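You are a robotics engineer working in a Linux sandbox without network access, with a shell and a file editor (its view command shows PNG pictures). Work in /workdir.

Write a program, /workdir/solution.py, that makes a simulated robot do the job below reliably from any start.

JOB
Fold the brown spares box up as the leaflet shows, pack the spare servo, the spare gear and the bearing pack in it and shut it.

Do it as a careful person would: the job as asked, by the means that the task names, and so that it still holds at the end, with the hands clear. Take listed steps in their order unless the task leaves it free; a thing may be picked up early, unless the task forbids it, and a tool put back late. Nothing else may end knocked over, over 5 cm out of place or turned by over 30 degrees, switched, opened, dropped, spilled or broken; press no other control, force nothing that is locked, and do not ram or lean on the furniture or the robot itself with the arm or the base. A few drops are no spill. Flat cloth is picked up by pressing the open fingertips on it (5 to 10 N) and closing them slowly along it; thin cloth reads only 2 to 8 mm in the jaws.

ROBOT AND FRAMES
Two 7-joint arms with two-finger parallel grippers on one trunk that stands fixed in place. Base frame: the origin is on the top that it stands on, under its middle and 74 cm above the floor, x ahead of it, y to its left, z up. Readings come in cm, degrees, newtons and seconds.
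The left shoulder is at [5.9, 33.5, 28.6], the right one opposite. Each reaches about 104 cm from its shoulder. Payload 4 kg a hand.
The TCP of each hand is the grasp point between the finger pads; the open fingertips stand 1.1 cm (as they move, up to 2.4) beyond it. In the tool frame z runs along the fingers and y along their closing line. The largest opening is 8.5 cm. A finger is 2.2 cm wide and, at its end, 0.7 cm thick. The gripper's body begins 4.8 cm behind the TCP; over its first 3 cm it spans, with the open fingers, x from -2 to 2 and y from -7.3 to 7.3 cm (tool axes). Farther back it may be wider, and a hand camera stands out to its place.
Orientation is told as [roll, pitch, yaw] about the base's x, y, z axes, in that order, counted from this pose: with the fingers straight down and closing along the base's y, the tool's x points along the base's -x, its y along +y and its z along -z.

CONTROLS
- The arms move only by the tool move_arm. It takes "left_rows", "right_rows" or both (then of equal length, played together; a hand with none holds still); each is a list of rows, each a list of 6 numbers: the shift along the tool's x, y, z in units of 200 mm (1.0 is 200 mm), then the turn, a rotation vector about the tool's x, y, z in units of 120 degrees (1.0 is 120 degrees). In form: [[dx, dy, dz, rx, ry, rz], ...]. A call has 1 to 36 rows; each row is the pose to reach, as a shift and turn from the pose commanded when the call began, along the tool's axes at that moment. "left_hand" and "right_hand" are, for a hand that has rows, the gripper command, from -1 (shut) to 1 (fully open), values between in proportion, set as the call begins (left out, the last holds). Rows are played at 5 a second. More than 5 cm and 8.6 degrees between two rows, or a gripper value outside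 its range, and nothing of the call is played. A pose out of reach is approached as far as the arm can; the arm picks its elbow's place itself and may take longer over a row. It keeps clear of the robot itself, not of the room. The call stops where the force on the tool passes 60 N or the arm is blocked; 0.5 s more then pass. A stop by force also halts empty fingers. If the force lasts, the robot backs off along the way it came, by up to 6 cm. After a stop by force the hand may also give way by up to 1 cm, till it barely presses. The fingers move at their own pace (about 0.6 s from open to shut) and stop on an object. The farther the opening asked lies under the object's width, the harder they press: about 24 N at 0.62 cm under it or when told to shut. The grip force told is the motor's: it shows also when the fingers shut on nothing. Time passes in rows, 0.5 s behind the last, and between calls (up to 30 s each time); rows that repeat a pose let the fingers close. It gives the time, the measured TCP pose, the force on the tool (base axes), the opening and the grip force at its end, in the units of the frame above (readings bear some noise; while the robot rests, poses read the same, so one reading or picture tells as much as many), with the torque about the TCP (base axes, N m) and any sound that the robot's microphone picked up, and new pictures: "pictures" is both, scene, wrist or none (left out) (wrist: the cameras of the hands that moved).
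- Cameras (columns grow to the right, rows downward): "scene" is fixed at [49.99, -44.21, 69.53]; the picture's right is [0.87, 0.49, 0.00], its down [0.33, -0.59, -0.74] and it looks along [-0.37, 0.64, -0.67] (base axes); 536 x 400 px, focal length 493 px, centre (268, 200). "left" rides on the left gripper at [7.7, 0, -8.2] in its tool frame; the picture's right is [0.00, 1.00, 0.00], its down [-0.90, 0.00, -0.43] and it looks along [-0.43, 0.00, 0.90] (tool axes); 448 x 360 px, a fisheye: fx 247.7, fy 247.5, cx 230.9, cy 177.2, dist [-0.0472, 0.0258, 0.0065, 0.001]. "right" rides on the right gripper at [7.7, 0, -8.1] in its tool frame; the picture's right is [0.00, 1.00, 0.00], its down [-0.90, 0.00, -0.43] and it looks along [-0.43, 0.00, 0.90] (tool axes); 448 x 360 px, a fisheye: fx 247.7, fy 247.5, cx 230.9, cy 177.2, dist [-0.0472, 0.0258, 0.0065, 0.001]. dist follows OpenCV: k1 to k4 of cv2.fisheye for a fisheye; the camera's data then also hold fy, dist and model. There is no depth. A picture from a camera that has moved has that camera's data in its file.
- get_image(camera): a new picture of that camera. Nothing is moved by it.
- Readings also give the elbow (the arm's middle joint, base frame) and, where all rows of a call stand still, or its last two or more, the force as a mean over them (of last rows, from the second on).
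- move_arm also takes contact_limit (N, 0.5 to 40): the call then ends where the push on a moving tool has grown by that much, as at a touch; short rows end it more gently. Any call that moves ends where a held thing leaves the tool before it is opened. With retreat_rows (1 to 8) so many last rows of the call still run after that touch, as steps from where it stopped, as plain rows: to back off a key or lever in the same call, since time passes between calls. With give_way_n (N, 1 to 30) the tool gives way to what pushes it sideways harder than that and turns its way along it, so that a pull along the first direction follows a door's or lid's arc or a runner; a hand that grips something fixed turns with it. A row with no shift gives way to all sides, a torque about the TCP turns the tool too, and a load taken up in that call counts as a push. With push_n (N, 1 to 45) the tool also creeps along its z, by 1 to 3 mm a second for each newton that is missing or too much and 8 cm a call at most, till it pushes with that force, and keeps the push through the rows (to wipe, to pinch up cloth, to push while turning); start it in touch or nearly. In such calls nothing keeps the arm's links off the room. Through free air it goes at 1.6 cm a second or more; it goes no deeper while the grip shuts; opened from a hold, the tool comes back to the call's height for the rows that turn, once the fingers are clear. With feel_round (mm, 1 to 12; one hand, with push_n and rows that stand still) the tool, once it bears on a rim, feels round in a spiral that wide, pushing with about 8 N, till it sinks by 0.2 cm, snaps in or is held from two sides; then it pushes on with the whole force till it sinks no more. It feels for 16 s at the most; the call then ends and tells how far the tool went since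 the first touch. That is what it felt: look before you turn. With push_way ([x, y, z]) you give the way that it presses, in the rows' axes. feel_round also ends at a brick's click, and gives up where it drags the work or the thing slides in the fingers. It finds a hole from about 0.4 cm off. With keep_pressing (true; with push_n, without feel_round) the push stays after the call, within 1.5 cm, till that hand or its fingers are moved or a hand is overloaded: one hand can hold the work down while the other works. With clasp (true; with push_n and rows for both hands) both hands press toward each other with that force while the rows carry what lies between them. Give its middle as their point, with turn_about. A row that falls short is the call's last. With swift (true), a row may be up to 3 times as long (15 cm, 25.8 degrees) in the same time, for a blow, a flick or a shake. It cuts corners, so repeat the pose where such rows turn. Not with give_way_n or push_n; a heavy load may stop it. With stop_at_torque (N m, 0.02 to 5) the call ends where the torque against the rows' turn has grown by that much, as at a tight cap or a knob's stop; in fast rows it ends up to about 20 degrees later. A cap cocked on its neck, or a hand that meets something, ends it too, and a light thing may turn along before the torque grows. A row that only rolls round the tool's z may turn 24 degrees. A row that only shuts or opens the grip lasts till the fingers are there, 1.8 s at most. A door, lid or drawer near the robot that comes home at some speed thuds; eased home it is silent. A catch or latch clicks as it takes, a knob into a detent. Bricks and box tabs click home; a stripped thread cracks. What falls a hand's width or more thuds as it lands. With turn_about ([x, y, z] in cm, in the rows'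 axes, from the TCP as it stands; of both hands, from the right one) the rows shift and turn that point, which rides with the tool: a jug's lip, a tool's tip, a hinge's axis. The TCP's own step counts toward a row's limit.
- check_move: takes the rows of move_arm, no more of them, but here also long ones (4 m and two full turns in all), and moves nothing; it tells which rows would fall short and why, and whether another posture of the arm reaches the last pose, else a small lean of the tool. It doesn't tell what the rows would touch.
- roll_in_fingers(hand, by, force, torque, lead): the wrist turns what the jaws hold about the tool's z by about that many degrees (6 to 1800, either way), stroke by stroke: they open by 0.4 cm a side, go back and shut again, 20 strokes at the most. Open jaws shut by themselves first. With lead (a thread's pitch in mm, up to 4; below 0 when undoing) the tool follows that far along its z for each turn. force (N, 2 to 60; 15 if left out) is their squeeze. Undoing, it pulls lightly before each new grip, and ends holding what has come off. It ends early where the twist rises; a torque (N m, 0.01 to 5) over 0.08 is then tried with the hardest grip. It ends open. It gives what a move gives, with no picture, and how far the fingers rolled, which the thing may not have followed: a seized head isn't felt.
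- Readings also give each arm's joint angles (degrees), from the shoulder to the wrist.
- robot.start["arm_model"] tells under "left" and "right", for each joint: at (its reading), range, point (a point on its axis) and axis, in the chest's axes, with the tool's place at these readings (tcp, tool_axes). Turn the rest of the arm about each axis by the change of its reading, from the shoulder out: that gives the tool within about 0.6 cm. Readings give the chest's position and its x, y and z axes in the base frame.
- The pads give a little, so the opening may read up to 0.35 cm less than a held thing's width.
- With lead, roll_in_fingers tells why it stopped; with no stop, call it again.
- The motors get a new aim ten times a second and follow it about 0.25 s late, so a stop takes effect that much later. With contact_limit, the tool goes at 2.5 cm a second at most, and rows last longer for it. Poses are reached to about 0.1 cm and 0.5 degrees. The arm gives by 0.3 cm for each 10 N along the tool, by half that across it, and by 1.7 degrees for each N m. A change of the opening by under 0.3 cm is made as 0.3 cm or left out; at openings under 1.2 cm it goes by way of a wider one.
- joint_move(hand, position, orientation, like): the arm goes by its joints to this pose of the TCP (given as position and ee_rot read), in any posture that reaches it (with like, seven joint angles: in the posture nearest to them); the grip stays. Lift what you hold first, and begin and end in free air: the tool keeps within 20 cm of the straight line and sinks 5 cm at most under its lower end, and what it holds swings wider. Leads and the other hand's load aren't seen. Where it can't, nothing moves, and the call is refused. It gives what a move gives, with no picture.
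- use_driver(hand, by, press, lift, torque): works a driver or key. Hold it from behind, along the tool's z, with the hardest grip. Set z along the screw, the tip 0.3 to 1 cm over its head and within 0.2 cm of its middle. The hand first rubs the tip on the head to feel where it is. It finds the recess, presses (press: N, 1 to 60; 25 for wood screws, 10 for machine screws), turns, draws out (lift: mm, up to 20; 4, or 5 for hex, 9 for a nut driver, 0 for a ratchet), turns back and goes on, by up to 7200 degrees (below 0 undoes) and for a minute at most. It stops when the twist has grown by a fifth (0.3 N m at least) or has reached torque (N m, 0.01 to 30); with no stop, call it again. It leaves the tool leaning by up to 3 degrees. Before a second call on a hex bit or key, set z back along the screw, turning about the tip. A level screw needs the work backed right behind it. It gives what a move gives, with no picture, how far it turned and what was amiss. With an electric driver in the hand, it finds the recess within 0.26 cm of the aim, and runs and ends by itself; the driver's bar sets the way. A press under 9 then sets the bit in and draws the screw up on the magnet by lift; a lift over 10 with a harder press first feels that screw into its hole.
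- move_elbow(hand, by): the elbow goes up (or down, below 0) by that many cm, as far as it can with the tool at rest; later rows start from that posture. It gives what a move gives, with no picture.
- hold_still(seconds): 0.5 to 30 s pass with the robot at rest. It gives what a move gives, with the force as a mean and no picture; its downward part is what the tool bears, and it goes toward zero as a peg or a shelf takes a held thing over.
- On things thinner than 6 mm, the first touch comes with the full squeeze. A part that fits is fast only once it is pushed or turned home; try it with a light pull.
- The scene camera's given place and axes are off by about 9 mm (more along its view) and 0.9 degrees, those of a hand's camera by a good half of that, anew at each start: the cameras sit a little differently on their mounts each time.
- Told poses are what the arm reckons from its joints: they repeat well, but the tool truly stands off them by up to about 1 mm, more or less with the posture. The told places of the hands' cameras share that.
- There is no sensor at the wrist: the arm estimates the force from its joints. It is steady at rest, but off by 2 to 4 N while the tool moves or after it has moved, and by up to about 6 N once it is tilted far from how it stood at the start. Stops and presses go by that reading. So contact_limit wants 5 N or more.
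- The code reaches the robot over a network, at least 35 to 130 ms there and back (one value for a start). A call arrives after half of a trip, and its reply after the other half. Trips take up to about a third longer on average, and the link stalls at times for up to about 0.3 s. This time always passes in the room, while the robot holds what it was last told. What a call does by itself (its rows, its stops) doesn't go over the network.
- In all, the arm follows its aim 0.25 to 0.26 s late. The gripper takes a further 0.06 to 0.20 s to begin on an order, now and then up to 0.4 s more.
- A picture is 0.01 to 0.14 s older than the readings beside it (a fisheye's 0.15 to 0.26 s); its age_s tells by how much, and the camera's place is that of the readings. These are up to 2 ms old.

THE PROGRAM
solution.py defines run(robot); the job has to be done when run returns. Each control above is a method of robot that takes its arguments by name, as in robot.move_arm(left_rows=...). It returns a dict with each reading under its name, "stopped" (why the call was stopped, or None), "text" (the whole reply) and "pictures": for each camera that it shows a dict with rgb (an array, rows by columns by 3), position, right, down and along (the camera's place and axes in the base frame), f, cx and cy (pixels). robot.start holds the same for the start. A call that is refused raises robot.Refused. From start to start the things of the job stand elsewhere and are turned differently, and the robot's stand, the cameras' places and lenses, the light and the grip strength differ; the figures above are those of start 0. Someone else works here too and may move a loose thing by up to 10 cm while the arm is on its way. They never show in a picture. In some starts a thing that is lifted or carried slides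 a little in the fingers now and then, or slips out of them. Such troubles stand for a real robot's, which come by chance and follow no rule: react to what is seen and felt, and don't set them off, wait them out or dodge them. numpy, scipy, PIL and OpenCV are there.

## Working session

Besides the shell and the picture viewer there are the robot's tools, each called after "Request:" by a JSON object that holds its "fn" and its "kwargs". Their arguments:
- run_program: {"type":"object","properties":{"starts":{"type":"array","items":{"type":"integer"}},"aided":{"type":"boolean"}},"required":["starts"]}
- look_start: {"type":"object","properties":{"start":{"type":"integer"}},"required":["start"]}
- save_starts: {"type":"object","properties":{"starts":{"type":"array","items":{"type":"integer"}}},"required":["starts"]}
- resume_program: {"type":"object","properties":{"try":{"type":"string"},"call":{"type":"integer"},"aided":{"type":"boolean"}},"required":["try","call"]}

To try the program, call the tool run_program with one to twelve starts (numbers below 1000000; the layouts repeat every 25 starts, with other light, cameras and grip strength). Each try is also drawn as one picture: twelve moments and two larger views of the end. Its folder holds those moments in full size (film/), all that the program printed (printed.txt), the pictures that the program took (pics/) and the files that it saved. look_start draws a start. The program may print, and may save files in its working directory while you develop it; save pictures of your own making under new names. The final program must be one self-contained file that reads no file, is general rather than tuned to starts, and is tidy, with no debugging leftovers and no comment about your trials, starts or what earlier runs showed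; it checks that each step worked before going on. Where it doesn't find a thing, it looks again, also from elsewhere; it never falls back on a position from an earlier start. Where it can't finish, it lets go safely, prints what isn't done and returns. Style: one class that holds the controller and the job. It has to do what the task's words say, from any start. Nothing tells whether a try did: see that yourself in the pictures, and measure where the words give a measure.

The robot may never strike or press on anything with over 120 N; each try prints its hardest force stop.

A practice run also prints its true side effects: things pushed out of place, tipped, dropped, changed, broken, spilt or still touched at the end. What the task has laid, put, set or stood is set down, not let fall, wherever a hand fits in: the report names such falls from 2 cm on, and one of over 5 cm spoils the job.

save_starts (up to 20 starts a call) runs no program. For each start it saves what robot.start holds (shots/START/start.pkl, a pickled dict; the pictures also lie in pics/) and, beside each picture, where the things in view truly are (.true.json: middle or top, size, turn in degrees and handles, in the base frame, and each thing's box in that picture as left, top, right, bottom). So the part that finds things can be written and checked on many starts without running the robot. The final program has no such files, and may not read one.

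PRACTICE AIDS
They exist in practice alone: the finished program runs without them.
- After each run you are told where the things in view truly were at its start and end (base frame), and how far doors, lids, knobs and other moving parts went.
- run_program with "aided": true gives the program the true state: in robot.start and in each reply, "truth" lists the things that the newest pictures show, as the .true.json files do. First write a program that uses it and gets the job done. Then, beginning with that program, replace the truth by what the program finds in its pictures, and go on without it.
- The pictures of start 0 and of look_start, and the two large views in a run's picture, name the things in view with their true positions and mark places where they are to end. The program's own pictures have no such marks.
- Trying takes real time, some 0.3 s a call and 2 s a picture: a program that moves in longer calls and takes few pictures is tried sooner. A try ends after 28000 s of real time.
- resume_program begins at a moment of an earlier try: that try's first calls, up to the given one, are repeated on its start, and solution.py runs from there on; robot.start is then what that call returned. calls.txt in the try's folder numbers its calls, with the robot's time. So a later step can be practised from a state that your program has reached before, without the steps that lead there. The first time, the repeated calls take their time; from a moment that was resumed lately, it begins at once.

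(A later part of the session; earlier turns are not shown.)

```bash
cd /workdir; cat src/b_moves.py src/d_plan.py
```

```text
# ------------------------------------------------------------------------- strokes of one hand
def make_stroke(turns, places, states, cost, openings=0.0, samples=None, touching=FINGER_BALLS + 2, margin=(0.8, -0.3)):
    """One movement in a thing's own frame, in those variants that keep the hand off the card.

    places[i, j] and turns[i, j] are the tool's pose for variant i at point j, and states[j] the
    creases there.  The hand's first `touching` balls are meant to meet the card; `margin` is what
    the others should keep, and must keep.  Planning looks at the points listed in `samples`.
    """
    openings = np.broadcast_to(openings, len(states))
    turns = np.broadcast_to(turns if turns.ndim == 4 else turns[:, None], places.shape + (3,))
    gaps = []
    for j, state in enumerate(states):
        centres, radii = hand_balls(places[:, j], turns[:, j], openings[j])
        gaps.append((card_distance(centres[:, touching:], state) - radii[touching:]).min(-1))
    cost = cost + shortfall(np.min(gaps, 0), *margin)
    keep = np.isfinite(cost)
    if samples is None:
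        samples = [0, 0, *np.linspace(1, len(states) - 1, 5).astype(int)]
    return SimpleNamespace(turns=turns[keep], places=places[keep], cost=cost[keep], states=states,
                           openings=openings, samples=samples)


def leanings(cameras, tilts, leans):
    """Every combination as tool orientations, with its tilt."""
    combos = np.array([(camera, tilt, lean) for camera in cameras for tilt in tilts
                       for lean in (leans if tilt else leans[:1])], float)
    return tool_turn(*combos.T), combos[:, 1]


def on_tips(turns, tips, length=TIP):
    """The TCP's places for each orientation, such that the lowest corner of the fingertips is level with tips."""
    sag = 1.1 * np.abs(turns[:, 2, 0]) + 0.6 * np.abs(turns[:, 2, 1])
    return tips + (sag[:, None] * Z - length * turns[..., 2])[:, None]


def finger_reach(turns, normal):
    """How far the shut fingertips stand out from their axis along a direction."""
    x, y = np.abs(turns[..., 0] @ normal), np.abs(turns[..., 1] @ normal)
    return np.maximum(1.1 * x + 0.6 * y, 0.6 * x + 1.1 * y)


def hold_stroke(states, spots):
    """Press the shut fingers on one of some spots of a flat panel."""
    turns, tilts = leanings(range(0, 360, 60), [0, 20, 35], range(0, 360, 45))
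    heights = CARD + np.array([6.0, 3.0] + [0.0] * len(states))
    places = np.concatenate([on_tips(turns, [x, y, 0.0] + heights[:, None] * Z) for x, y in spots])
    return make_stroke(np.tile(turns, (len(spots), 1, 1)), places, [states[0]] * 2 + states,
                       np.tile(0.04 * np.abs(tilts - 15), len(spots)), samples=[0, -1], touching=0, margin=(2.0, 0.6))


def crease_stroke(angles, name):
    """Lift a flat panel by its edge with the shut fingers and swing it over.

    The fingers are aimed inside the edge's arc, so that they bear on the edge and friction lifts it.
    """
    hinge, length, top = CREASES[name]
    outward = PANELS[name][2]
    azimuth = azimuth_of(outward)
    turns, tilts = leanings([azimuth, azimuth + 180], [0, 12, 24, 33], [azimuth + 90, azimuth - 90])
    swing = np.array([0, 0, 0, *np.arange(0.0, 15.0, 2.5), *np.arange(15.0, top, 5.0), top])
    radius = length - np.interp(swing, [0, 30, 75], [0.6, 0.75, 1.0])
    skin = np.interp(swing, [45, 90], [0.0, CARD / 2])
    sin, cos = np.sin(np.radians(swing)), np.cos(np.radians(swing))
    out = np.concatenate([[length + EDGE_GAP] * 2, radius * cos + skin * sin]) + 1.1
    up = np.concatenate([[6.0, 0.0], radius * sin + skin * (1 - cos)])
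    tips = np.array([*hinge, 0.0]) + out[:, None] * outward + up[:, None] * Z
    return make_stroke(turns, on_tips(turns, tips), [{**angles, name: a} for a in [0, 0, *swing]], 0.15 * tilts)


def ear_stroke(angles, name):
    """Sweep an ear inward with the shut fingers, low down and near its end.

    The wrist leans only away from the crease: else the fingers would bear on the ear's top edge,
    and the side wall would fold in its stead.
    """
    side, end = (1 if name.startswith("right") else -1), PANELS[name][2]
    turns, tilts = leanings(range(0, 360, 45), [0, 15, 28], [azimuth_of(end)])
    hinge = np.array([9.75 * side, 7.33 * end[1], 1.0])
    swing = np.array([-24, -24, *np.arange(-10.0, 155.0, 10.0), 158])
    places = []
    for a in np.radians(swing):
        along, normal = end * np.cos(a) - side * X * np.sin(a), end * np.sin(a) + side * X * np.cos(a)
        offset = finger_reach(turns, normal) + CARD / 2
        places.append(hinge + 4.2 * along + offset[:, None] * normal)
    places = on_tips(turns, np.stack(places, 1))
    places[:, 0] -= 5.5 * turns[..., 2]
    return make_stroke(turns, places, [{**angles, name: max(a, 0)} for a in swing], 0.15 * tilts)


def front_wall_stroke(angles):
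    """Pinch the creased inner wall, keep it upright, and swing the front wall up by it."""
    turns, tilts = leanings([0, 180], [0, 12, 24], [0, 180])
    swing = np.array([0, *np.arange(0.0, 91.0, 6.0)])
    tips = [0.0, -7.65, 1.7] + 5.44 * spin(-X, swing) @ -Y
    tips[0] += 5.5 * Z
    states = [angles] * 2 + [{**angles, "front wall": a, "inner wall": 90 - a} for a in swing[2:]]
    return make_stroke(turns, on_tips(turns, tips), states, 0.1 * tilts, openings=[7.0] * 2 + [0.0] * (len(swing) - 2))


def roll_path(angles):
    """Push the front wall up and roll the inner wall over the ears: the fingertips' places, and the creases.

    The first six places bring the front wall up: by the inner wall where that stands upright, and by
    friction on the ridge where it has been rolled over before.
    """
    states = [{**angles, "front wall": a} for a in np.linspace(min(angles["front wall"], 80.0), 90.0, 4)]
    if angles.get("wall top", 0.0) + angles["inner wall"] < 75:
        tips = [on_panel(state, "inner wall", 0.0, -16.2, 0.0) - 1.1 * Y for state in states]
        lead = np.array([[0.0, -2.0, 4.5], [0.0, -2.0, 0.6]])
        roll = [(-5.0, 6.8, 3, 65), (-3.0, 5.4, 6, 85), (-2.8, 4.3, 8, 95), (-3.0, 3.3, 15, 105), (-3.6, 2.6, 25, 112)]
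    else:
        tips = [on_panel(state, "wall top", 0.0, -13.09, 0.0) - [0.0, 0.4, 0.3] for state in states]
        lead = np.array([[0.0, -2.0, 5.0], [0.0, -1.2, 0.2]])
        roll = [(-5.3, 5.0, 40, 85), (-4.6, 4.2, 40, 92), (-4.2, 3.3, 40, 100)]
    tips, states = [*(tips[0] + lead), *tips], [angles, angles, *states]
    for y, z, top, inner in roll + [(-4.5, 2.2, 40, 116), (-5.2, 2.1, 50, 118), (-5.9, 2.1, 56, 120)]:
        if z < tips[5][2]:
            tips.append(np.array([0.0, y, z]))
            states.append({**states[5], "wall top": top, "inner wall": inner})
    return np.array(tips), states


def roll_stroke(angles):
    tips, states = roll_path(angles)
    turns, tilts = leanings([90, -90], [0, 12, 24], [0, 180])
    return make_stroke(turns, on_tips(turns, tips), states, 0.12 * tilts, samples=[0, 0, 1, 5, 7, 9, 11, 13])


def raise_stroke(angles):
    """Push on the lid's creased flap with the shut fingers: friction swings the back wall up."""
    swing = np.array([0, 0, 0, *np.arange(4.0, 101.0, 4.0)])
    lid = np.interp(swing, [0, 12, 40], [0.0, 6.0, 11.0])
    flap = np.interp(swing, [0, 8, 40], [88.0, 85.0, 68.0])
    states = [{**angles, "back wall": s - a, "lid": a, "lid flap": b} for s, a, b in zip(swing, lid, flap)]
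    tips = np.array([on_panel(state, "lid flap", 0.0, 29.0, 0.0) for state in states]) + 1.1 * Y
    tips[:2] += [[0.0, 4.0, 5.0], [0.0, 4.0, 0.0]]
    states[:2] = [angles, angles]
    turns, tilts = leanings([90, -90], [0, 12, 24], [0, 180])
    return make_stroke(turns, on_tips(turns, tips), states, 0.1 * tilts)


def shut_strokes(angles):
    """Shut the lid with two hands, point for point in step; `phases` names each point's part.

    The rear hand pushes the lid over while the front hand braces the front wall.  The front hand then
    takes the lid by its flap, the rear hand goes behind the back wall as a stop, and the front hand
    tucks the flap in and presses the lid home.
    """
    def state(lid, flap):
        return {**angles, "back wall": 90.0, "lid": lid, "lid flap": flap}

    def behind(creases):
        if creases["back wall"] + creases["lid"] < 90:
            return on_panel(creases, "lid", 0.0, 26.94, 0.0) - 2.9 * Z
        return on_panel(creases, "lid", 0.0, 24.0, 0.0)

    def on_flap(lid, flap):
        return on_panel(state(lid, flap), "lid flap", 0.0, 28.9, 0.0)

    def add(phase, creases, rear=None, front=None, tilt=None):
        """Add a point, at which all that is left out stays as it was."""
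        point = [phase, creases, rear, front, tilt]
        line.append([line[-1][n] if part is None else part for n, part in enumerate(point)])

    line, brace = [], np.array([0.0, -7.9, 5.1])
    start = behind({**angles, "back wall": angles["back wall"] - 15})
    add("hover", angles, start + 6 * Z, brace - 6 * BRACE, 28.0)
    add("brace", angles, front=brace)
    add("push", angles, rear=start)
    for swing in np.linspace(angles["back wall"] + angles["lid"], 151.0, 24):
        pushed = {**angles, "back wall": min(swing - 10.0, 90.0), "lid": max(swing - 90.0, 10.0)}
        add("push", pushed, rear=behind(pushed))
    held, slid = state(57.0, angles["lid flap"]), behind(pushed) + [0, 2.6, -1.5]
    add("push", held, rear=slid)
    for point in (brace + [0, -1, 1.5], brace + [0, -3.5, 3.5]):
        add("unbrace", held, front=point)
    for point in (brace + [0, -4, 8.5], on_flap(60, 44) + [0, -2, 2.5]):
        add("reach", held, front=point, tilt=20.0)
    for lid, flap in ((60, 44), (62, 55), (64, 64)):
        add("take", state(lid, flap), front=on_flap(lid, flap))
    for point in (slid + [0, 2, 3], [0, 10, 12], [0, 9, 3.8], [0, 7.75, 3.8]):
        add("stop", state(64, 64), rear=point)
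    for lid, flap, tilt in ((64, 70, 20), (65, 80, 20), (66, 90, 20), (68, 100, 20), (69, 108, 20), (72, 110, 20),
                            (75, 110, 18), (77, 106, 13), (78.5, 103, 8), (79.7, 100, 6)):
        add("tuck", state(lid, flap), front=on_flap(lid, flap), tilt=tilt)
    tucked, last = state(79.0, 95.0), line[-1][3]
    add("leave", tucked, front=last + [0, -1.2, 0.1])
    for point in (last + [0, -3, 1.2], [0, -9, 11], [0, -3, 11], [0, -3, 8.5]):
        add("over", tucked, front=point, tilt=20.0)
    add("press", state(90.0, 90.0), front=[0, -3, 5.3])
    phases, states, rear, front, front_tilts = zip(*line)
    phases = np.array(phases)
    samples = [0, 1, 2, 12, 20, *np.flatnonzero(phases[1:] != phases[:-1])[2:], -1]

    turns, tilts = leanings([90, -90], [0, 15, 27], [0, 180, 90])
    edge = 1.1 * np.sign(turns[..., 1:2, 0]) * turns[..., 0]
    rear = make_stroke(turns, np.array(rear) + (edge - TIP * turns[..., 2])[:, None], states, 0.08 * tilts,
                       samples=samples, touching=FINGER_BALLS + 8)
    turns, tilts = leanings([90, -90], [0, 15, 27], [0, 180])
    turns = spin(X, front_tilts) @ turns[:, None]
    braced = np.isin(phases, ["hover", "brace", "push", "unbrace"])
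    edge = np.where(braced[:, None], 0.0, 1.1) * np.sign(turns[..., 1:2, 0]) * turns[..., 0]
    front = make_stroke(turns, np.array(front) - edge - TIP * turns[..., 2], states, 0.08 * tilts, samples=samples)
    rear.phases = phases
    return rear, front


def step_strokes(name):
    """The strokes of the working and of the holding hand for a step, clear of all that is folded by then."""
    angles = {}
    for stage in STAGES[:1 + next(n for n, stage in enumerate(STAGES) if name in stage)]:
        for other in stage:
            angles.update(OUTCOME[other] if other != name else {})
    if name == "lid":
        return shut_strokes(angles)
    if name in CREASES:
        work = crease_stroke(angles, name)
        middle = np.array([0.0, 21.0 if "lid" in name else 0.0])
        spots = middle - np.array([[0, 0], [4.5, 0], [3, 3], [3, -3]]) @ [PANELS[name][2][:2], PANELS[name][2][1::-1]]
    elif "ear" in name:
        work, spots = ear_stroke(angles, name), [(x, y) for x in (-4, 4) for y in (-3, 3, 10)]
    elif name == "back wall":
        work, spots = raise_stroke(angles), [(0, 0), (0, -2), (-3, 0), (3, 0)]
    elif name == "front wall":
        work, spots = front_wall_stroke(angles), [(0, 0), (0, 4), (-4, 3), (4, 3)]
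    else:
        work, spots = roll_stroke(angles), [(0, 2.5), (0, 4.5), (-3, 4), (3, 4)]
    return work, hold_stroke([work.states[j] for j in work.samples[1:]], spots)


def make_step(name):
    """A step's two strokes, with what each pair of their variants costs for the hands being close."""
    work, hold = step_strokes(name)
    beside = np.array(hold.samples)[np.minimum(np.arange(len(work.samples)), len(hold.samples) - 1)]
    holding = hand_balls(hold.places[:, beside], hold.turns[:, beside])
    gaps = [ball_gap(hand_balls(places[work.samples], turns[work.samples], work.openings.max()), holding).min(-1)
            for places, turns in zip(work.places, work.turns)]
    crowding = shortfall(np.array(gaps), *HAND_MARGIN)
    support = [[x, y, 0.0] for x in (-6.0, 6.0) for y in {"inner wall": [-15.0], "back wall": [22.0]}.get(name, [25.0] * ("lid " in name))]
    return SimpleNamespace(work=work, hold=hold, beside=beside, crowding=crowding, support=support,
                           least=(work.cost[:, None] + hold.cost + crowding).min())


def remaining(stages, done):
    return [rest for rest in ([name for name in stage if name not in done] for stage in stages) if rest]


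def raised_sides(angles):
    return [s for s, name in ((1, "right side"), (-1, "left side")) if angles.get(name, 0.0) > 70]


def drag_stroke(spot):
    """Press the shut fingers on a spot of a thing, to drag it."""
    turns, tilts = leanings(range(0, 360, 45), [0, 20, 35], range(0, 360, 45))
    places = on_tips(turns, spot + np.array([[5.0], [0.0]]) * Z)
    return make_stroke(turns, places, [{}] * 2, 0.003 * tilts ** 2, samples=[0, 1])


def tow_stroke(angles):
    """Take hold of the box to slide it: pinch a side wall that is up, or else press on the flat floor."""
    sides = raised_sides(angles)
    if not sides:
        return drag_stroke([0.0, 6.0, CARD])
    turns, tilts = leanings([90, -90], [0, 20, 35], [90, -90])
    spots = [np.array([[9.7 * s, y, 8.0], [9.7 * s, y, 2.6]]) for s in sides for y in (-3, 0, 3)]
    return make_stroke(np.tile(turns, (len(spots), 1, 1)), np.concatenate([on_tips(turns, tips) for tips in spots]),
                       [angles] * 2, np.tile(0.05 * tilts, len(spots)), openings=3.5, samples=[0, 1])


def grasp_stroke(name):
    """Come down on an item with the jaws about level, in the item's own frame; `widths` are the jaws' on it."""
    turns, places, cost, widths = [], [], [], []
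    for azimuth, width in ITEMS[name].grips.items():
        cameras = [azimuth + 90, azimuth - 90]
        level, tilts = leanings(cameras, [0, 15, 28, 40], cameras)
        for slant in (0.0,) if name == "spare gear" else (0.0, -12.0, 12.0):
            height = 0.35 + width / 2 * np.sin(np.radians(abs(slant)))
            turns.append(spin(heading(cameras[0]), slant) @ level)
            places.append(on_tips(turns[-1], np.array([[7.5], [height]]) * Z, tip_length(width)))
            cost.append(0.003 * tilts ** 2 + 0.03 * slant ** 2 + 0.5 * width - 1.5)
            widths += [width] * len(level)
    stroke = make_stroke(np.concatenate(turns), np.concatenate(places), [{}] * 2, np.concatenate(cost),
                         openings=max(widths) + JAW_ROOM, samples=[0, 1])
    stroke.widths = np.array(widths)
    return stroke


def view_stroke(height):
    """Hold the hand camera over a spot."""
    turns, tilts = leanings(range(0, 360, 30), [0, 25], range(0, 360, 60))
    places = height * Z - 0.65 * LENS[0] * turns[..., 0] * [1, 1, 0] - 0.7 * height * turns[..., 2] * [1, 1, 0]
    return make_stroke(turns, places[:, None], [{}], 0.06 * tilts, samples=[0])

    # --------------------------------------------------------------------------------- planning
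    def placed(self, pose, stroke, index):
        """The places and orientations of a stroke's variant in the base frame."""
        return to_world(pose, stroke.places[index]), spin(Z, pose[2]) @ stroke.turns[index]

    def reach_costs(self, hand, poses, stroke):
        """What each variant of a stroke costs this arm, for each pose of the thing that it acts on."""
        poses = np.reshape(poses, (-1, 1, 1, 3))
        places = to_world(poses, stroke.places[:, stroke.samples])
        turns = spin(Z, poses[..., 2]) @ stroke.turns[:, stroke.samples]
        joints = arm_joints(hand, places, turns)
        across = -np.sign(SHOULDER[hand][1]) * places[..., -1, 1]
        cost = stroke.cost + shortfall(joint_room(joints).min(-1), 9.0, 0.0) + 0.06 * np.maximum(across, 0.0)
        cost += 1.5 * (np.abs(joints[..., 5]).max(-1) / 90.0) ** 2
        cost += 0.2 * np.maximum((-np.sign(SHOULDER[hand][1]) * joints[..., 0]).max(-1) - 95.0, 0.0)
        cost[np.abs(np.diff(joints, axis=-2)).max((-1, -2), initial=0) > 100] = np.inf
        able = np.isfinite(cost)
        balls = arm_balls(hand, places[able], turns[able], stroke.openings.max(), elbow_place(hand, joints[able]))
        cost[able] += shortfall(self.room_gap(balls).min(-1), 4.0, 1.0)
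        return cost

    def assign(self, pose, name):
        """The best way to do a step with the box at pose: its cost, the working hand and both variants."""
        def balls(hand, stroke, variants, samples):
            places, turns = (part[:, samples] for part in self.placed(pose, stroke, variants))
            return arm_balls(hand, places, turns, stroke.openings.max())

        step, best = self.steps[name], (np.inf, None, None, None)
        for hand in HANDS:
            cost = self.reach_costs(hand, pose, step.work).T - step.least
            if cost.min() + step.hold.cost.min() >= best[0]:
                continue
            cost = cost + self.reach_costs(OTHER[hand], pose, step.hold)
            i, k = np.unravel_index(np.argsort(cost + step.crowding, axis=None)[:16], cost.shape)
            gap = ball_gap(balls(hand, step.work, i, step.work.samples), balls(OTHER[hand], step.hold, k, step.beside))
            total = cost[i, k] + shortfall(gap.min(-1), *HAND_MARGIN)
            n = int(np.argmin(total))
            if total[n] < best[0]:
                best = (float(total[n]), hand, i[n], k[n])
        return best

    def box_room(self, poses, angles, needed=()):
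        """By how much the box, and some needed points, would stay on the table and off what is fixed."""
        poses = np.reshape(poses, (-1, 1, 3))
        bearing = [[x, y, 0.0] for x in (-6.5, 6.5) for y in (-9.0, 9.0)] + [[0.0, 14.0, 0.0]] + list(needed)
        clear = self.room_distance(to_world(poses, box_rim(angles))).min(-1) - 1.5
        return np.minimum(clear, inside(self.table, to_world(poses, bearing)).min(-1) - 1.0)

    def tow_leg(self, poses, stroke):
        """The best hand and variant to slide the box through poses, or None."""
        costs = np.array([self.reach_costs(hand, poses, stroke).max(0) for hand in HANDS])
        hand, index = np.unravel_index(np.argmin(costs), costs.shape)
        return SimpleNamespace(hand=HANDS[hand], index=index, poses=poses) if costs.min() < 14 else None

    def tow_legs(self, start, goal, angles, stroke, vias=()):
        """Straight legs that bring the box to goal, or None; vias are stops that have served before."""
        goal = np.append(goal[:2], start[2] + wrap(goal[2] - start[2]))
        least = min(*self.box_room([start, goal], angles), 0.0) - 0.5
        scatter = np.array([12.0, 12.0, 25.0 if raised_sides(angles) else 0.0])
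        ways = [[], *([*vias[n:]] for n in reversed(range(len(vias))))]
        for attempt in range(150):
            shares = np.sort(self.random.uniform(0.0, 1.0, (1 + (attempt > 80), 3)), 0)
            ways.append(start + (goal - start) * shares + self.random.normal(0, min(attempt / 40, 1), shares.shape) * scatter)
        for way in ways:
            stops = [start, *(via + 360.0 * np.round((start[2] - via[2]) / 360.0) * Z for via in way), goal]
            paths = [np.linspace(a, b, int(np.abs((b - a) / [2.0, 2.0, 4.0]).max()) + 2) for a, b in zip(stops, stops[1:])]
            if self.box_room(np.concatenate(paths), angles).min() >= least:
                legs = [self.tow_leg(poses, stroke) for poses in paths]
                if all(legs):
                    return legs
        return None

    def step_room(self, poses, name, angles):
        """What a step costs for the box being near an edge or a fixed thing."""
        work = self.steps[name].work
        moving = [crease for crease in PANELS if len({state.get(crease) for state in work.states}) > 1]
        states = [{**angles, **{crease: work.states[j].get(crease, 0.0) for crease in moving}} for j in work.samples[1::2]]
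        return shortfall(np.min([self.box_room(poses, state, self.steps[name].support) for state in states], 0), 2.0, 0.0) / 3

    def next_station(self, poses, bounds, stages, here, angles):
        """Of poses, the one at which the most of the next steps go well: the pose, those steps, and the way there."""
        def worth_at(k, exact):
            steps, worth, state = [], -np.abs(wrap(poses[k] - here)) @ toll, angles
            for stage in stages:
                ranked = sorted((bounds[name][k], name) for name in stage)
                for bound, name in ranked:
                    cost = bound
                    if exact and bound < (FAIR_COST if steps else np.inf):
                        cost = self.step_room(poses[k], name, state)[0] + self.assign(poses[k], name)[0]
                    if cost < (FAIR_COST if steps else np.inf):
                        steps, worth, state = steps + [(name, cost)], worth + FAIR_COST - cost, {**state, **OUTCOME[name]}
                if not set(stage) <= {name for name, _ in steps}:
                    break
            return worth if steps else -np.inf, steps

        toll = np.array([0.08, 0.08, 0.05] if raised_sides(angles) else [0.25, 0.25, 1e3])
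        stroke = tow_stroke(angles)
        hopes = np.array([worth_at(k, False)[0] for k in range(len(poses))])
        best, station = -100.0, None
        for k in np.argsort(-hopes):
            if hopes[k] <= best:
                break
            worth, steps = worth_at(k, True)
            legs = self.tow_legs(here, poses[k], angles, stroke) if worth > best else None
            if legs:
                best, station = worth, (poses[k], steps, legs)
        if station is None:
            raise Unfinished(f"no place was found where both arms can fold the {stages[0][0]}")
        return station

    def make_plan(self):
        """Choose the order of the steps and where the box stands for each; the flat blank cannot be turned."""
        def grid(spacing, yaws):
            offsets = np.stack(np.meshgrid(*[np.arange(-75.0, 76.0, spacing)] * 2, yaws), -1).reshape(-1, 3)
            reach = [np.linalg.norm((self.pose + offsets)[:, :2] - SHOULDER[hand][:2], axis=-1) for hand in HANDS]
            return self.pose + offsets[np.max(reach, 0) < 74]

        poses = np.concatenate([grid(1.5, [0.0]), grid(3.0, np.setdiff1d(np.arange(-180.0, 180.0, 15.0), 0.0))])
        poses = poses[(poses[:, 0] > -3) & (self.box_room(poses, self.angles) > -8)]
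        stages = remaining(STAGES, self.done)
        bounds, angles = {}, self.angles
        for stage in stages:
            for name in stage:
                step, bounds[name] = self.steps[name], self.step_room(poses, name, angles)
                for batch in np.array_split(np.flatnonzero(bounds[name] < np.inf), 20):
                    cost = np.min([self.reach_costs(hand, poses[batch], step.work) for hand in HANDS], 0)
                    bounds[name][batch] += (cost + (step.hold.cost + step.crowding).min(1)).min(1) - step.least + 0.5
            for name in stage:
                angles = {**angles, **OUTCOME[name]}
        self.plan, here, angles = [], self.pose, self.angles
        while stages:
            here, steps, legs = self.next_station(poses, bounds, stages, here, angles)
            for name, cost in steps:
                self.plan.append(SimpleNamespace(name=name, pose=here, cost=cost, legs=legs, rim=box_rim(angles)))
                angles, legs = {**angles, **OUTCOME[name]}, []
            stages = remaining(stages, dict(steps))

    def in_the_way(self, spots):
        """By how much items at these spots would lie within the room that the plan still needs."""
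        gaps = []
        for entry in self.plan:
            for poses, margin in [(entry.pose, 5.0), *((leg.poses[:, None], 1.5) for leg in entry.legs)]:
                gaps.append(cdist(spots[:, :2], to_world(poses, entry.rim).reshape(-1, 3)[:, :2]).min(1) - margin)
        return ITEM_RADIUS - np.min(gaps, 0)

    def grasp_costs(self, hand, name, poses, height=0.0):
        """What each way of grasping an item costs this arm, for each of its poses."""
        stroke = self.grasps[name]
        cost = self.reach_costs(hand, poses, stroke)
        k, i = np.nonzero(np.isfinite(cost))
        places = to_world(poses[k], stroke.places[i, -1]) + height * Z
        opening = stroke.widths[i].max(initial=0.0) + 1.2
        gap = self.loose_gap(hand_balls(places, spin(Z, poses[k, 2]) @ stroke.turns[i, -1], opening), besides=name)
        cost[k, i] += shortfall(gap, 1.2, -0.4)
        return cost

    def choose_grasp(self, name, goals, tolls, height):
        """The best hand, grasp and goal to move an item by, or None."""
        costs = np.array([self.grasp_costs(hand, name, self.items[name][None]) + self.grasp_costs(hand, name, goals, height)
                          + tolls[:, None] for hand in HANDS])
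        hand, goal, index = np.unravel_index(np.argmin(costs), costs.shape)
        return (HANDS[hand], index, goals[goal]) if costs.min() < np.inf else None

    def free_spots(self, name):
        """Poses on the bare table, out of the plan's way, where an item may wait."""
        spots = GROUND[::4, ::4].reshape(-1, 3)
        spots = spots[(inside(self.table, spots) > 6) & (self.room_distance(spots + 3 * Z) > 8)]
        spots = spots[(self.in_the_way(spots) < -1.5) & (cdist(spots, to_world(self.pose, box_rim(self.angles))).min(1) > 8)]
        spots = spots[self.loose_gap((spots[:, None], np.array([7.0])), besides=name) > 0]
        return np.concatenate([spots + yaw * Z for yaw in range(0, 360, 60)])
```

```bash
cd /workdir; cat src/f_job.py src/g_end.py
```

```text
    # ----------------------------------------------------------------------------- moving things
    def has_moved(self, before, after):
        return np.abs(wrap(after - before)) @ [1.0, 1.0, 0.2] > 2.0

    def tow(self, entry):
        """Slide the box one leg nearer to where an entry of the plan wants it."""
        stroke = tow_stroke(self.angles)
        pinch = bool(raised_sides(self.angles))
        goal = entry.pose if pinch else np.append(entry.pose[:2], self.pose[2])
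        vias = [leg.poses[-1] for leg in entry.legs[:-1] if self.has_moved(self.pose, leg.poses[-1])]
        entry.legs = self.tow_legs(self.pose, goal, self.angles, stroke, vias)
        if entry.legs is None:
            self.make_plan()
            return
        self.clear_items()
        hand, index, poses = entry.legs[0].hand, entry.legs[0].index, entry.legs[0].poses
        places = to_world(poses, stroke.places[index, 1])
        turns = spin(Z, poses[:, 2]) @ stroke.turns[index, 1]
        self.make_room(hand, places, turns)
        self.go(hand, to_world(self.pose, stroke.places[index, 0]), turns[0], opening=stroke.openings[0])
        self.look()
        if self.has_moved(poses[0], self.pose):
            return
        (over, down), (turn, _) = self.placed(self.pose, stroke, index)
        if pinch:
            self.follow(hand, [over, down], turn)
            self.grip(hand, 0.0)
            if 0.12 < self.opening(hand) < 0.8:
                self.follow(hand, places[1:], turns[1:], step=1.5)
                self.pose = self.pose_held(hand, stroke, index)
            self.release(hand, stroke.openings[0])
        else:
            way = np.append(poses[-1, :2] - self.pose[:2], 0.0)
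            way *= min(1.0, 13.0 / np.linalg.norm(way))
            slip = 0.3 * way
            self.follow(hand, [over - slip / 2], turn)
            self.drag(hand, down - slip / 2, way + slip, 12.0)
            self.pose = self.pose + way
        self.look()

    def drag(self, hand, place, way, force):
        """Press on a thing and slide it along the table."""
        self.follow(hand, [place + 0.7 * Z])
        self.touch(hand, -1.7 * Z)
        shifts = np.linspace(0.0 * way, way, int(np.linalg.norm(way) / 0.65) + 2)
        self.push(hand, force, -Z, [*np.zeros((5, 3)), *shifts, way])
        self.let_go(hand)

    def nudge(self, name):
        """Drag an item that no arm can grasp to where one can.  Returns False if that cannot be done either."""
        stroke, start = drag_stroke([0.0, 0.0, ITEM_HEIGHT]), self.items[name]
        if min(self.grasp_costs(hand, name, start[None]).min() for hand in HANDS) < np.inf:
            return False
        goals = start + np.concatenate([length * heading(np.arange(0.0, 360.0, 30.0)) for length in (4.0, 8.0)])
        paths = np.linspace(start, goals, 5, axis=1)
        centres = paths[:, 1:] * [1, 1, 0] + ITEM_HEIGHT * Z
        room = np.minimum(self.room_distance(centres), inside(self.table, centres)).min(-1) - ITEM_RADIUS
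        room = np.minimum(room, self.loose_gap((centres, np.array([ITEM_RADIUS])), besides=name))
        tolls = np.min([self.grasp_costs(hand, name, goals).min(-1) for hand in HANDS], 0) + shortfall(room, 3.0, -1.0)
        costs = np.array([[self.reach_costs(hand, path, stroke).max(0) for path in paths] for hand in HANDS]) + tolls[:, None]
        if costs.min() == np.inf:
            return False
        hand, goal, index = np.unravel_index(np.argmin(costs), costs.shape)
        if self.hover(name, HANDS[hand], stroke, index, 0.0):
            (over, down), (turn, _) = self.placed(self.items[name], stroke, index)
            self.follow(HANDS[hand], [over], turn)
            self.drag(HANDS[hand], down, goals[goal] - start, 7.0)
            self.find_again(name)
        return True

    def find_again(self, name, cameras=CAMERAS):
        """Bring an item's pose up to date.  Returns whether the arms could stay where they are for that."""
        seen = name in self.see_items(self.views_of(self.shoot(cameras)))
        if not seen:
            self.seek_item(name)
        return seen

    def hover(self, name, hand, stroke, index, opening):
        """Take a hand over an item and look at it closely.  Returns whether it lies where it was thought to."""
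        before = self.items[name]
        places, turns = self.placed(before, stroke, index)
        self.go(hand, places[0], turns[0], opening=opening)
        return self.find_again(name, [hand]) and not self.has_moved(before, self.items[name])

    def pose_held(self, hand, stroke, index):
        """The box's pose, from that of the hand that pinches it."""
        position, turn = self.measured(hand)
        yaw = azimuth_of((turn @ stroke.turns[index, 1].T)[:, 0])
        return np.append((position - to_world([0, 0, yaw], stroke.places[index, 1]))[:2], yaw)

    def release(self, hand, opening):
        """Open the fingers and rise."""
        for _ in range(2):
            self.grip(hand, opening)
        self.shift(hand, 7.0 * Z)

    def carry(self, name, goals, tolls, height=0.0):
        """Pick an item up and set it down at the best of some poses.  Returns False if no arm can."""
        stroke = self.grasps[name]
        choice = self.choose_grasp(name, goals, tolls, height)
        if choice is None:
            return False
        hand, index, goal = choice
        width = stroke.widths[index]
        if not self.hover(name, hand, stroke, index, width + JAW_ROOM):
            return True
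        (over, down), (turn, _) = self.placed(self.items[name], stroke, index)
        (above, set_down), (end_turn, _) = self.placed(goal, stroke, index)
        self.make_room(hand, np.array([above, set_down]), end_turn)
        self.follow(hand, [over, down + 3.0 * Z], turn)
        self.touch(hand, -3.0 * Z, limit=10.0, step=0.5)
        self.grip(hand, width - 1.0)
        self.laden = hand

        def holding():
            return -0.7 < self.opening(hand) - width < 0.9

        if holding() and not self.shift(hand, over - down):
            try:
                self.go(hand, above + height * Z, end_turn, load=name)
            except Unfinished:
                if holding():
                    raise
        if holding():
            self.follow(hand, [self.position[hand] * [1, 1, 0] + (set_down[2] + height + 2.5) * Z])
            self.touch(hand, -2.6 * Z, limit=8.0, step=0.3)
        self.release(hand, width + 1.4)
        self.laden = None
        self.find_again(name)
        return True

    def clear_items(self):
        """Move the items that lie where the box or the hands will have to go."""
        for name in ITEMS:
            for _ in range(5):
                if name in self.packed or self.in_the_way(self.items[name][None])[0] <= 0:
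                    break
                spots = self.free_spots(name)
                tolls = 0.1 * np.linalg.norm(spots[:, :2] - self.items[name][:2], axis=-1)
                if not (self.carry(name, spots, tolls) or self.nudge(name)):
                    break

    def pack(self, name):
        """Put an item on its place on the box's floor."""
        for _ in range(8):
            x, y, _ = np.abs(to_local(self.pose, self.items[name] * [1, 1, 0]))
            if x < 6.8 and y < 4.6:
                self.packed.append(name)
                return
            slot = to_world(self.pose, [*ITEMS[name].slot, 0.0])
            if not self.carry(name, slot + np.arange(0.0, 360.0, 30.0)[:, None] * Z, np.zeros(12), CARD):
                spots = self.free_spots(name)
                reach = np.max([self.grasp_costs(hand, name, spots).min(-1) for hand in HANDS], 0)
                if not (self.carry(name, spots, reach) or self.nudge(name)):
                    self.seek_item(name)
        raise Unfinished(f"the {name} could not be packed")

    # ---------------------------------------------------------------------------------- folding
    def reach_station(self):
        """Get the box to where the next step can be done.  Returns the working hand and both variants."""
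        for _ in range(14):
            self.clear_items()
            entry = self.plan[0]
            cost, *choice = self.assign(self.pose, entry.name)
            cost += self.step_room(self.pose, entry.name, self.angles)[0]
            off = np.linalg.norm(self.pose[:2] - entry.pose[:2])
            if cost < max(entry.cost + 2.5, FAIR_COST) and off < 3.0:
                entry.legs = []
                return choice
            if off < 0.7 and (abs(wrap(self.pose[2] - entry.pose[2])) < 2.0 or not raised_sides(self.angles)):
                self.make_plan()
            else:
                self.tow(entry)
        raise Unfinished("the box could not be moved to where the arms reach it")

    def engage(self):
        """Bring both hands over their places for the next step.  Returns the working hand and both variants."""
        for _ in range(4):
            hand, i, k = self.reach_station()
            step, before = self.steps[self.plan[0].name], self.pose
            moves = [(OTHER[hand], step.hold, k), (hand, step.work, i)]
            hovers = {arm: [part[0] for part in self.placed(before, stroke, index)] for arm, stroke, index in moves}
            if self.arm_gap(OTHER[hand], *hovers[OTHER[hand]], 0.0) < 2.0:
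                moves.reverse()
            arm, stroke, _ = moves[0]
            self.go(arm, *hovers[arm], opening=stroke.openings[0])
            arm, stroke, _ = moves[1]
            try:
                self.travel(arm, *hovers[arm], opening=stroke.openings[0])
            except Unfinished:
                for arm in HANDS:
                    self.park(arm)
                continue
            self.look()
            if not self.has_moved(before, self.pose):
                return hand, i, k
        raise Unfinished("the hands could not be brought to the box")

    def overbend(self, hand, seconds):
        """Make up for the arm's give at the end of a swing, and stay there while the crease sets."""
        goal = self.position[hand]
        for _ in range(2):
            lag = goal - self.measured(hand)[0]
            if np.linalg.norm(lag) > 0.12 and np.linalg.norm(self.force(hand)) < 20.0:
                self.shift(hand, lag * min(1.0, 0.7 / np.linalg.norm(lag)))
        self.wait(seconds)

    def feel_edge(self, hand, place, outward, force):
        """Slide the fingers along the table until they bear on a flat panel's edge.  Returns whether they do."""
        self.follow(hand, [place + 0.8 * Z])
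        self.follow(hand, [place - 0.15 * Z], step=0.25)
        rest, way = self.force(hand) @ outward, EDGE_GAP - 0.3
        while (place - self.measured(hand)[0]) @ outward < EDGE_GAP + 1.5:
            if self.shift(hand, -way * outward, step=0.2):
                break
            missing = force - (self.force(hand) @ outward - rest)
            if missing < 1.0:
                return True
            way = np.clip(0.035 * missing, 0.12, 0.4)
        return False

    def swing_panel(self, name, hand, places, attempt):
        """Crease a panel or an ear, then let it spring back under the fingers."""
        swing = np.array([state[name] for state in self.steps[name].work.states])
        outward = spin(Z, self.pose[2]) @ PANELS[name][2]
        flat = name in CREASES and self.angles.get(name, 0.0) < 12.0
        if flat and self.feel_edge(hand, places[1], outward, 14.0 + 2.0 * attempt):
            places = places + ((self.measured(hand)[0] - places[1]) @ outward + EDGE_GAP) * outward
            places += np.outer(np.interp(swing, [20, 70], [1.0, 0.0]), self.position[hand] - places[2])
            self.follow(hand, places[3:12], step=0.2)
            self.follow(hand, places[12:])
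        else:
            self.follow(hand, places[1:])
        self.overbend(hand, {"inner wall": 3.0, "lid flap": 0.5}.get(name, 15.0))
        self.follow(hand, places[swing > 0.4 * swing[-1]][::-2])
        self.shift(hand, (1.5 * outward if name in CREASES else 0.0) + 0.5 * Z)

    def raise_front_wall(self, hand, places, turns):
        self.follow(hand, places[1:2], turns[1:2])
        self.grip(hand, 0.0)
        if self.opening(hand) > 0.12:
            self.follow(hand, places[2:])
            self.wait(5.0)
            self.follow(hand, places[-1:-8:-1])
        for _ in range(2):
            self.grip(hand, 4.0)

    def rub_down(self, hand, lean):
        """Keep the fingers flat against the inner wall and draw it down, by friction and by the step above the pads."""
        frame = spin(Z, self.pose[2])
        for _ in range(36):
            _, squeeze, press = self.force(hand) @ frame
            position, turn = self.measured(hand)
            if press > (38.0 if self.clicked else 42.0) or position[2] + TIP * turn[2, 2] < 0.9:
                return
            skew = np.clip(0.7 * (np.degrees(-turn[:, 2] @ frame[:, 1]) - lean), -1.0, 1.0)
            step = [0.0, np.clip(0.04 * (squeeze - 21.0), -0.3, 0.1), -0.28 * (squeeze > 17.0 or press > 8.0)]
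            if self.follow(hand, [self.position[hand] + frame @ step], spin(frame @ X, skew) @ self.turn[hand], step=0.11):
                return

    def latch_inner_wall(self, hand):
        """Roll the inner wall over the ears and rub it down until its tabs click home."""
        frame, turn = spin(Z, self.pose[2]), self.turn[hand]
        places = to_world(self.pose, on_tips((frame.T @ turn)[None], roll_path(self.angles)[0])[0])
        self.follow(hand, places[:2])
        self.follow(hand, places[2:6], step=0.5)
        self.clicked = False
        if not self.follow(hand, places[6:], step=0.15):
            for lean in (0.0, 1.0, -0.7):
                self.rub_down(hand, lean)
                if self.clicked:
                    break
                self.shift(hand, (places[-1] - self.position[hand]) * Z, step=0.2)
        self.follow(hand, [self.measured(hand)[0] + frame @ [0.0, 0.0, 0.3]], step=0.3)
        self.follow(hand, [self.position[hand] + frame @ [0.0, 1.5, 0.3]], turn, step=0.5)

    def raise_back_wall(self, hand, places, turns):
        self.follow(hand, places[1:3], turns[1:3], step=1.0)
        self.follow(hand, places[3:])
        self.wait(15.0)
        self.follow(hand, places[:12:-1])
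        self.shift(hand, spin(Z, self.pose[2]) @ [0.0, 3.0, 3.0])

    def shut_lid(self, rear, paths):
        front, phases, frame = OTHER[rear], self.steps["lid"].work.phases, spin(Z, self.pose[2])

        def part(hand, phase, step, **options):
            places, turns = paths[hand]
            return self.follow(hand, places[phases == phase] + drift, turns[phases == phase], step=step, **options)

        drift = self.take_hold(front, paths[front][0][1], frame @ BRACE, 35.0)
        self.pose = self.pose + drift
        part(rear, "push", 2.0)
        self.let_go(front, -frame @ BRACE, 0.2)
        part(front, "unbrace", 2.0)
        part(front, "reach", 4.0)
        part(front, "take", 0.5)
        part(rear, "stop", 3.0)
        tucked = not part(front, "tuck", 0.3, contact_limit=18.0)
        part(front, "leave", 0.15)
        part(front, "over", 2.0)
        if tucked and not part(front, "press", 0.2, contact_limit=20.0):
            self.wait(15.0)
        self.shift(front, 3.0 * Z, step=0.3)
        self.shift(rear, frame @ [0.0, 2.0, 0.0], step=0.3)
        self.shift(front, 7.0 * Z)
        self.shift(rear, 10.0 * Z)

    def fold_next(self, attempt):
        """Try the next step of the plan once.  Returns its name and whether it worked."""
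        hand, i, k = self.engage()
        name = self.plan[0].name
        step = self.steps[name]
        (places, turns), held = self.placed(self.pose, step.work, i), self.placed(self.pose, step.hold, k)
        step.work.cost[i] += 1.5                # another try had better go about it differently
        step.hold.cost[k] += 1.0
        if name == "lid":
            self.shut_lid(hand, {hand: (places, turns), OTHER[hand]: held})
        else:
            self.follow(hand, places[:1], turns[:1])
            self.follow(OTHER[hand], held[0][:1], held[1][:1])
            drift = self.take_hold(OTHER[hand], held[0][-1], -Z, 45.0 if name == "wall top" else 38.0)
            self.pose, places = self.pose + drift, places + drift
            if name == "front wall":
                self.raise_front_wall(hand, places, turns)
            elif name == "wall top":
                self.latch_inner_wall(hand)
            elif name == "back wall":
                self.raise_back_wall(hand, places, turns)
            else:
                self.swing_panel(name, hand, places, attempt)
            height = max(self.position[hand][2] + 4.0, 9.5)
            self.follow(hand, [np.append(place[:2], height) for place in (self.position[hand], places[0])])
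            self.let_go(OTHER[hand])
        self.look(name)
        return name, all(self.angles[crease] >= least for crease, least in ENOUGH[name].items())

    # ---------------------------------------------------------------------------------- the job
    def do_job(self):
        self.survey()
        self.make_plan()
        self.reach_station()
        self.study_blank()
        self.do_steps()

    def do_steps(self):
        attempt = 0
        while self.plan:
            if self.plan[0].name == "lid":
                self.reach_station()
                for name in ITEMS:
                    if name not in self.packed:
                        self.pack(name)
            name, worked = self.fold_next(attempt)
            attempt = 0 if worked else attempt + 1
            if worked:
                self.done.append(self.plan.pop(0).name)
            elif attempt == 4:
                raise Unfinished(f"the {name} did not stay folded")
        for hand in HANDS:
            self.park(hand)

    def withdraw(self):
        """Set down what is carried, let go of the card, and lift the hands off."""
        for hand in HANDS:
            self.resync(hand)
            if hand == self.laden:
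                self.touch(hand, (1.5 - self.position[hand][2]) * Z, limit=8.0, step=0.5)
            if hand == self.laden or 0.12 < self.opening(hand) < 0.8:
                self.grip(hand, min(self.opening(hand) + 1.5, 8.5))
        for hand in sorted(HANDS, key=lambda hand: -self.position[hand][2]):
            self.shift(hand, max(18.0 - self.position[hand][2], 0.0) * Z, contact_limit=15.0)

    def run(self):
        try:
            self.do_job()
        except (Unfinished, self.robot.Refused) as trouble:
            unfolded = [f"fold the {name}" for stage in remaining(STAGES, self.done) for name in stage]
            unpacked = [f"pack the {name}" for name in ITEMS if name not in self.packed]
            print(f"Stopped: {trouble}.  Not done: {', '.join(unfolded + unpacked) or 'clear the hands'}.")
            self.withdraw()
        else:
            print("The box is folded, packed and shut.")


def run(robot):
    BoxPacker(robot).run()
```

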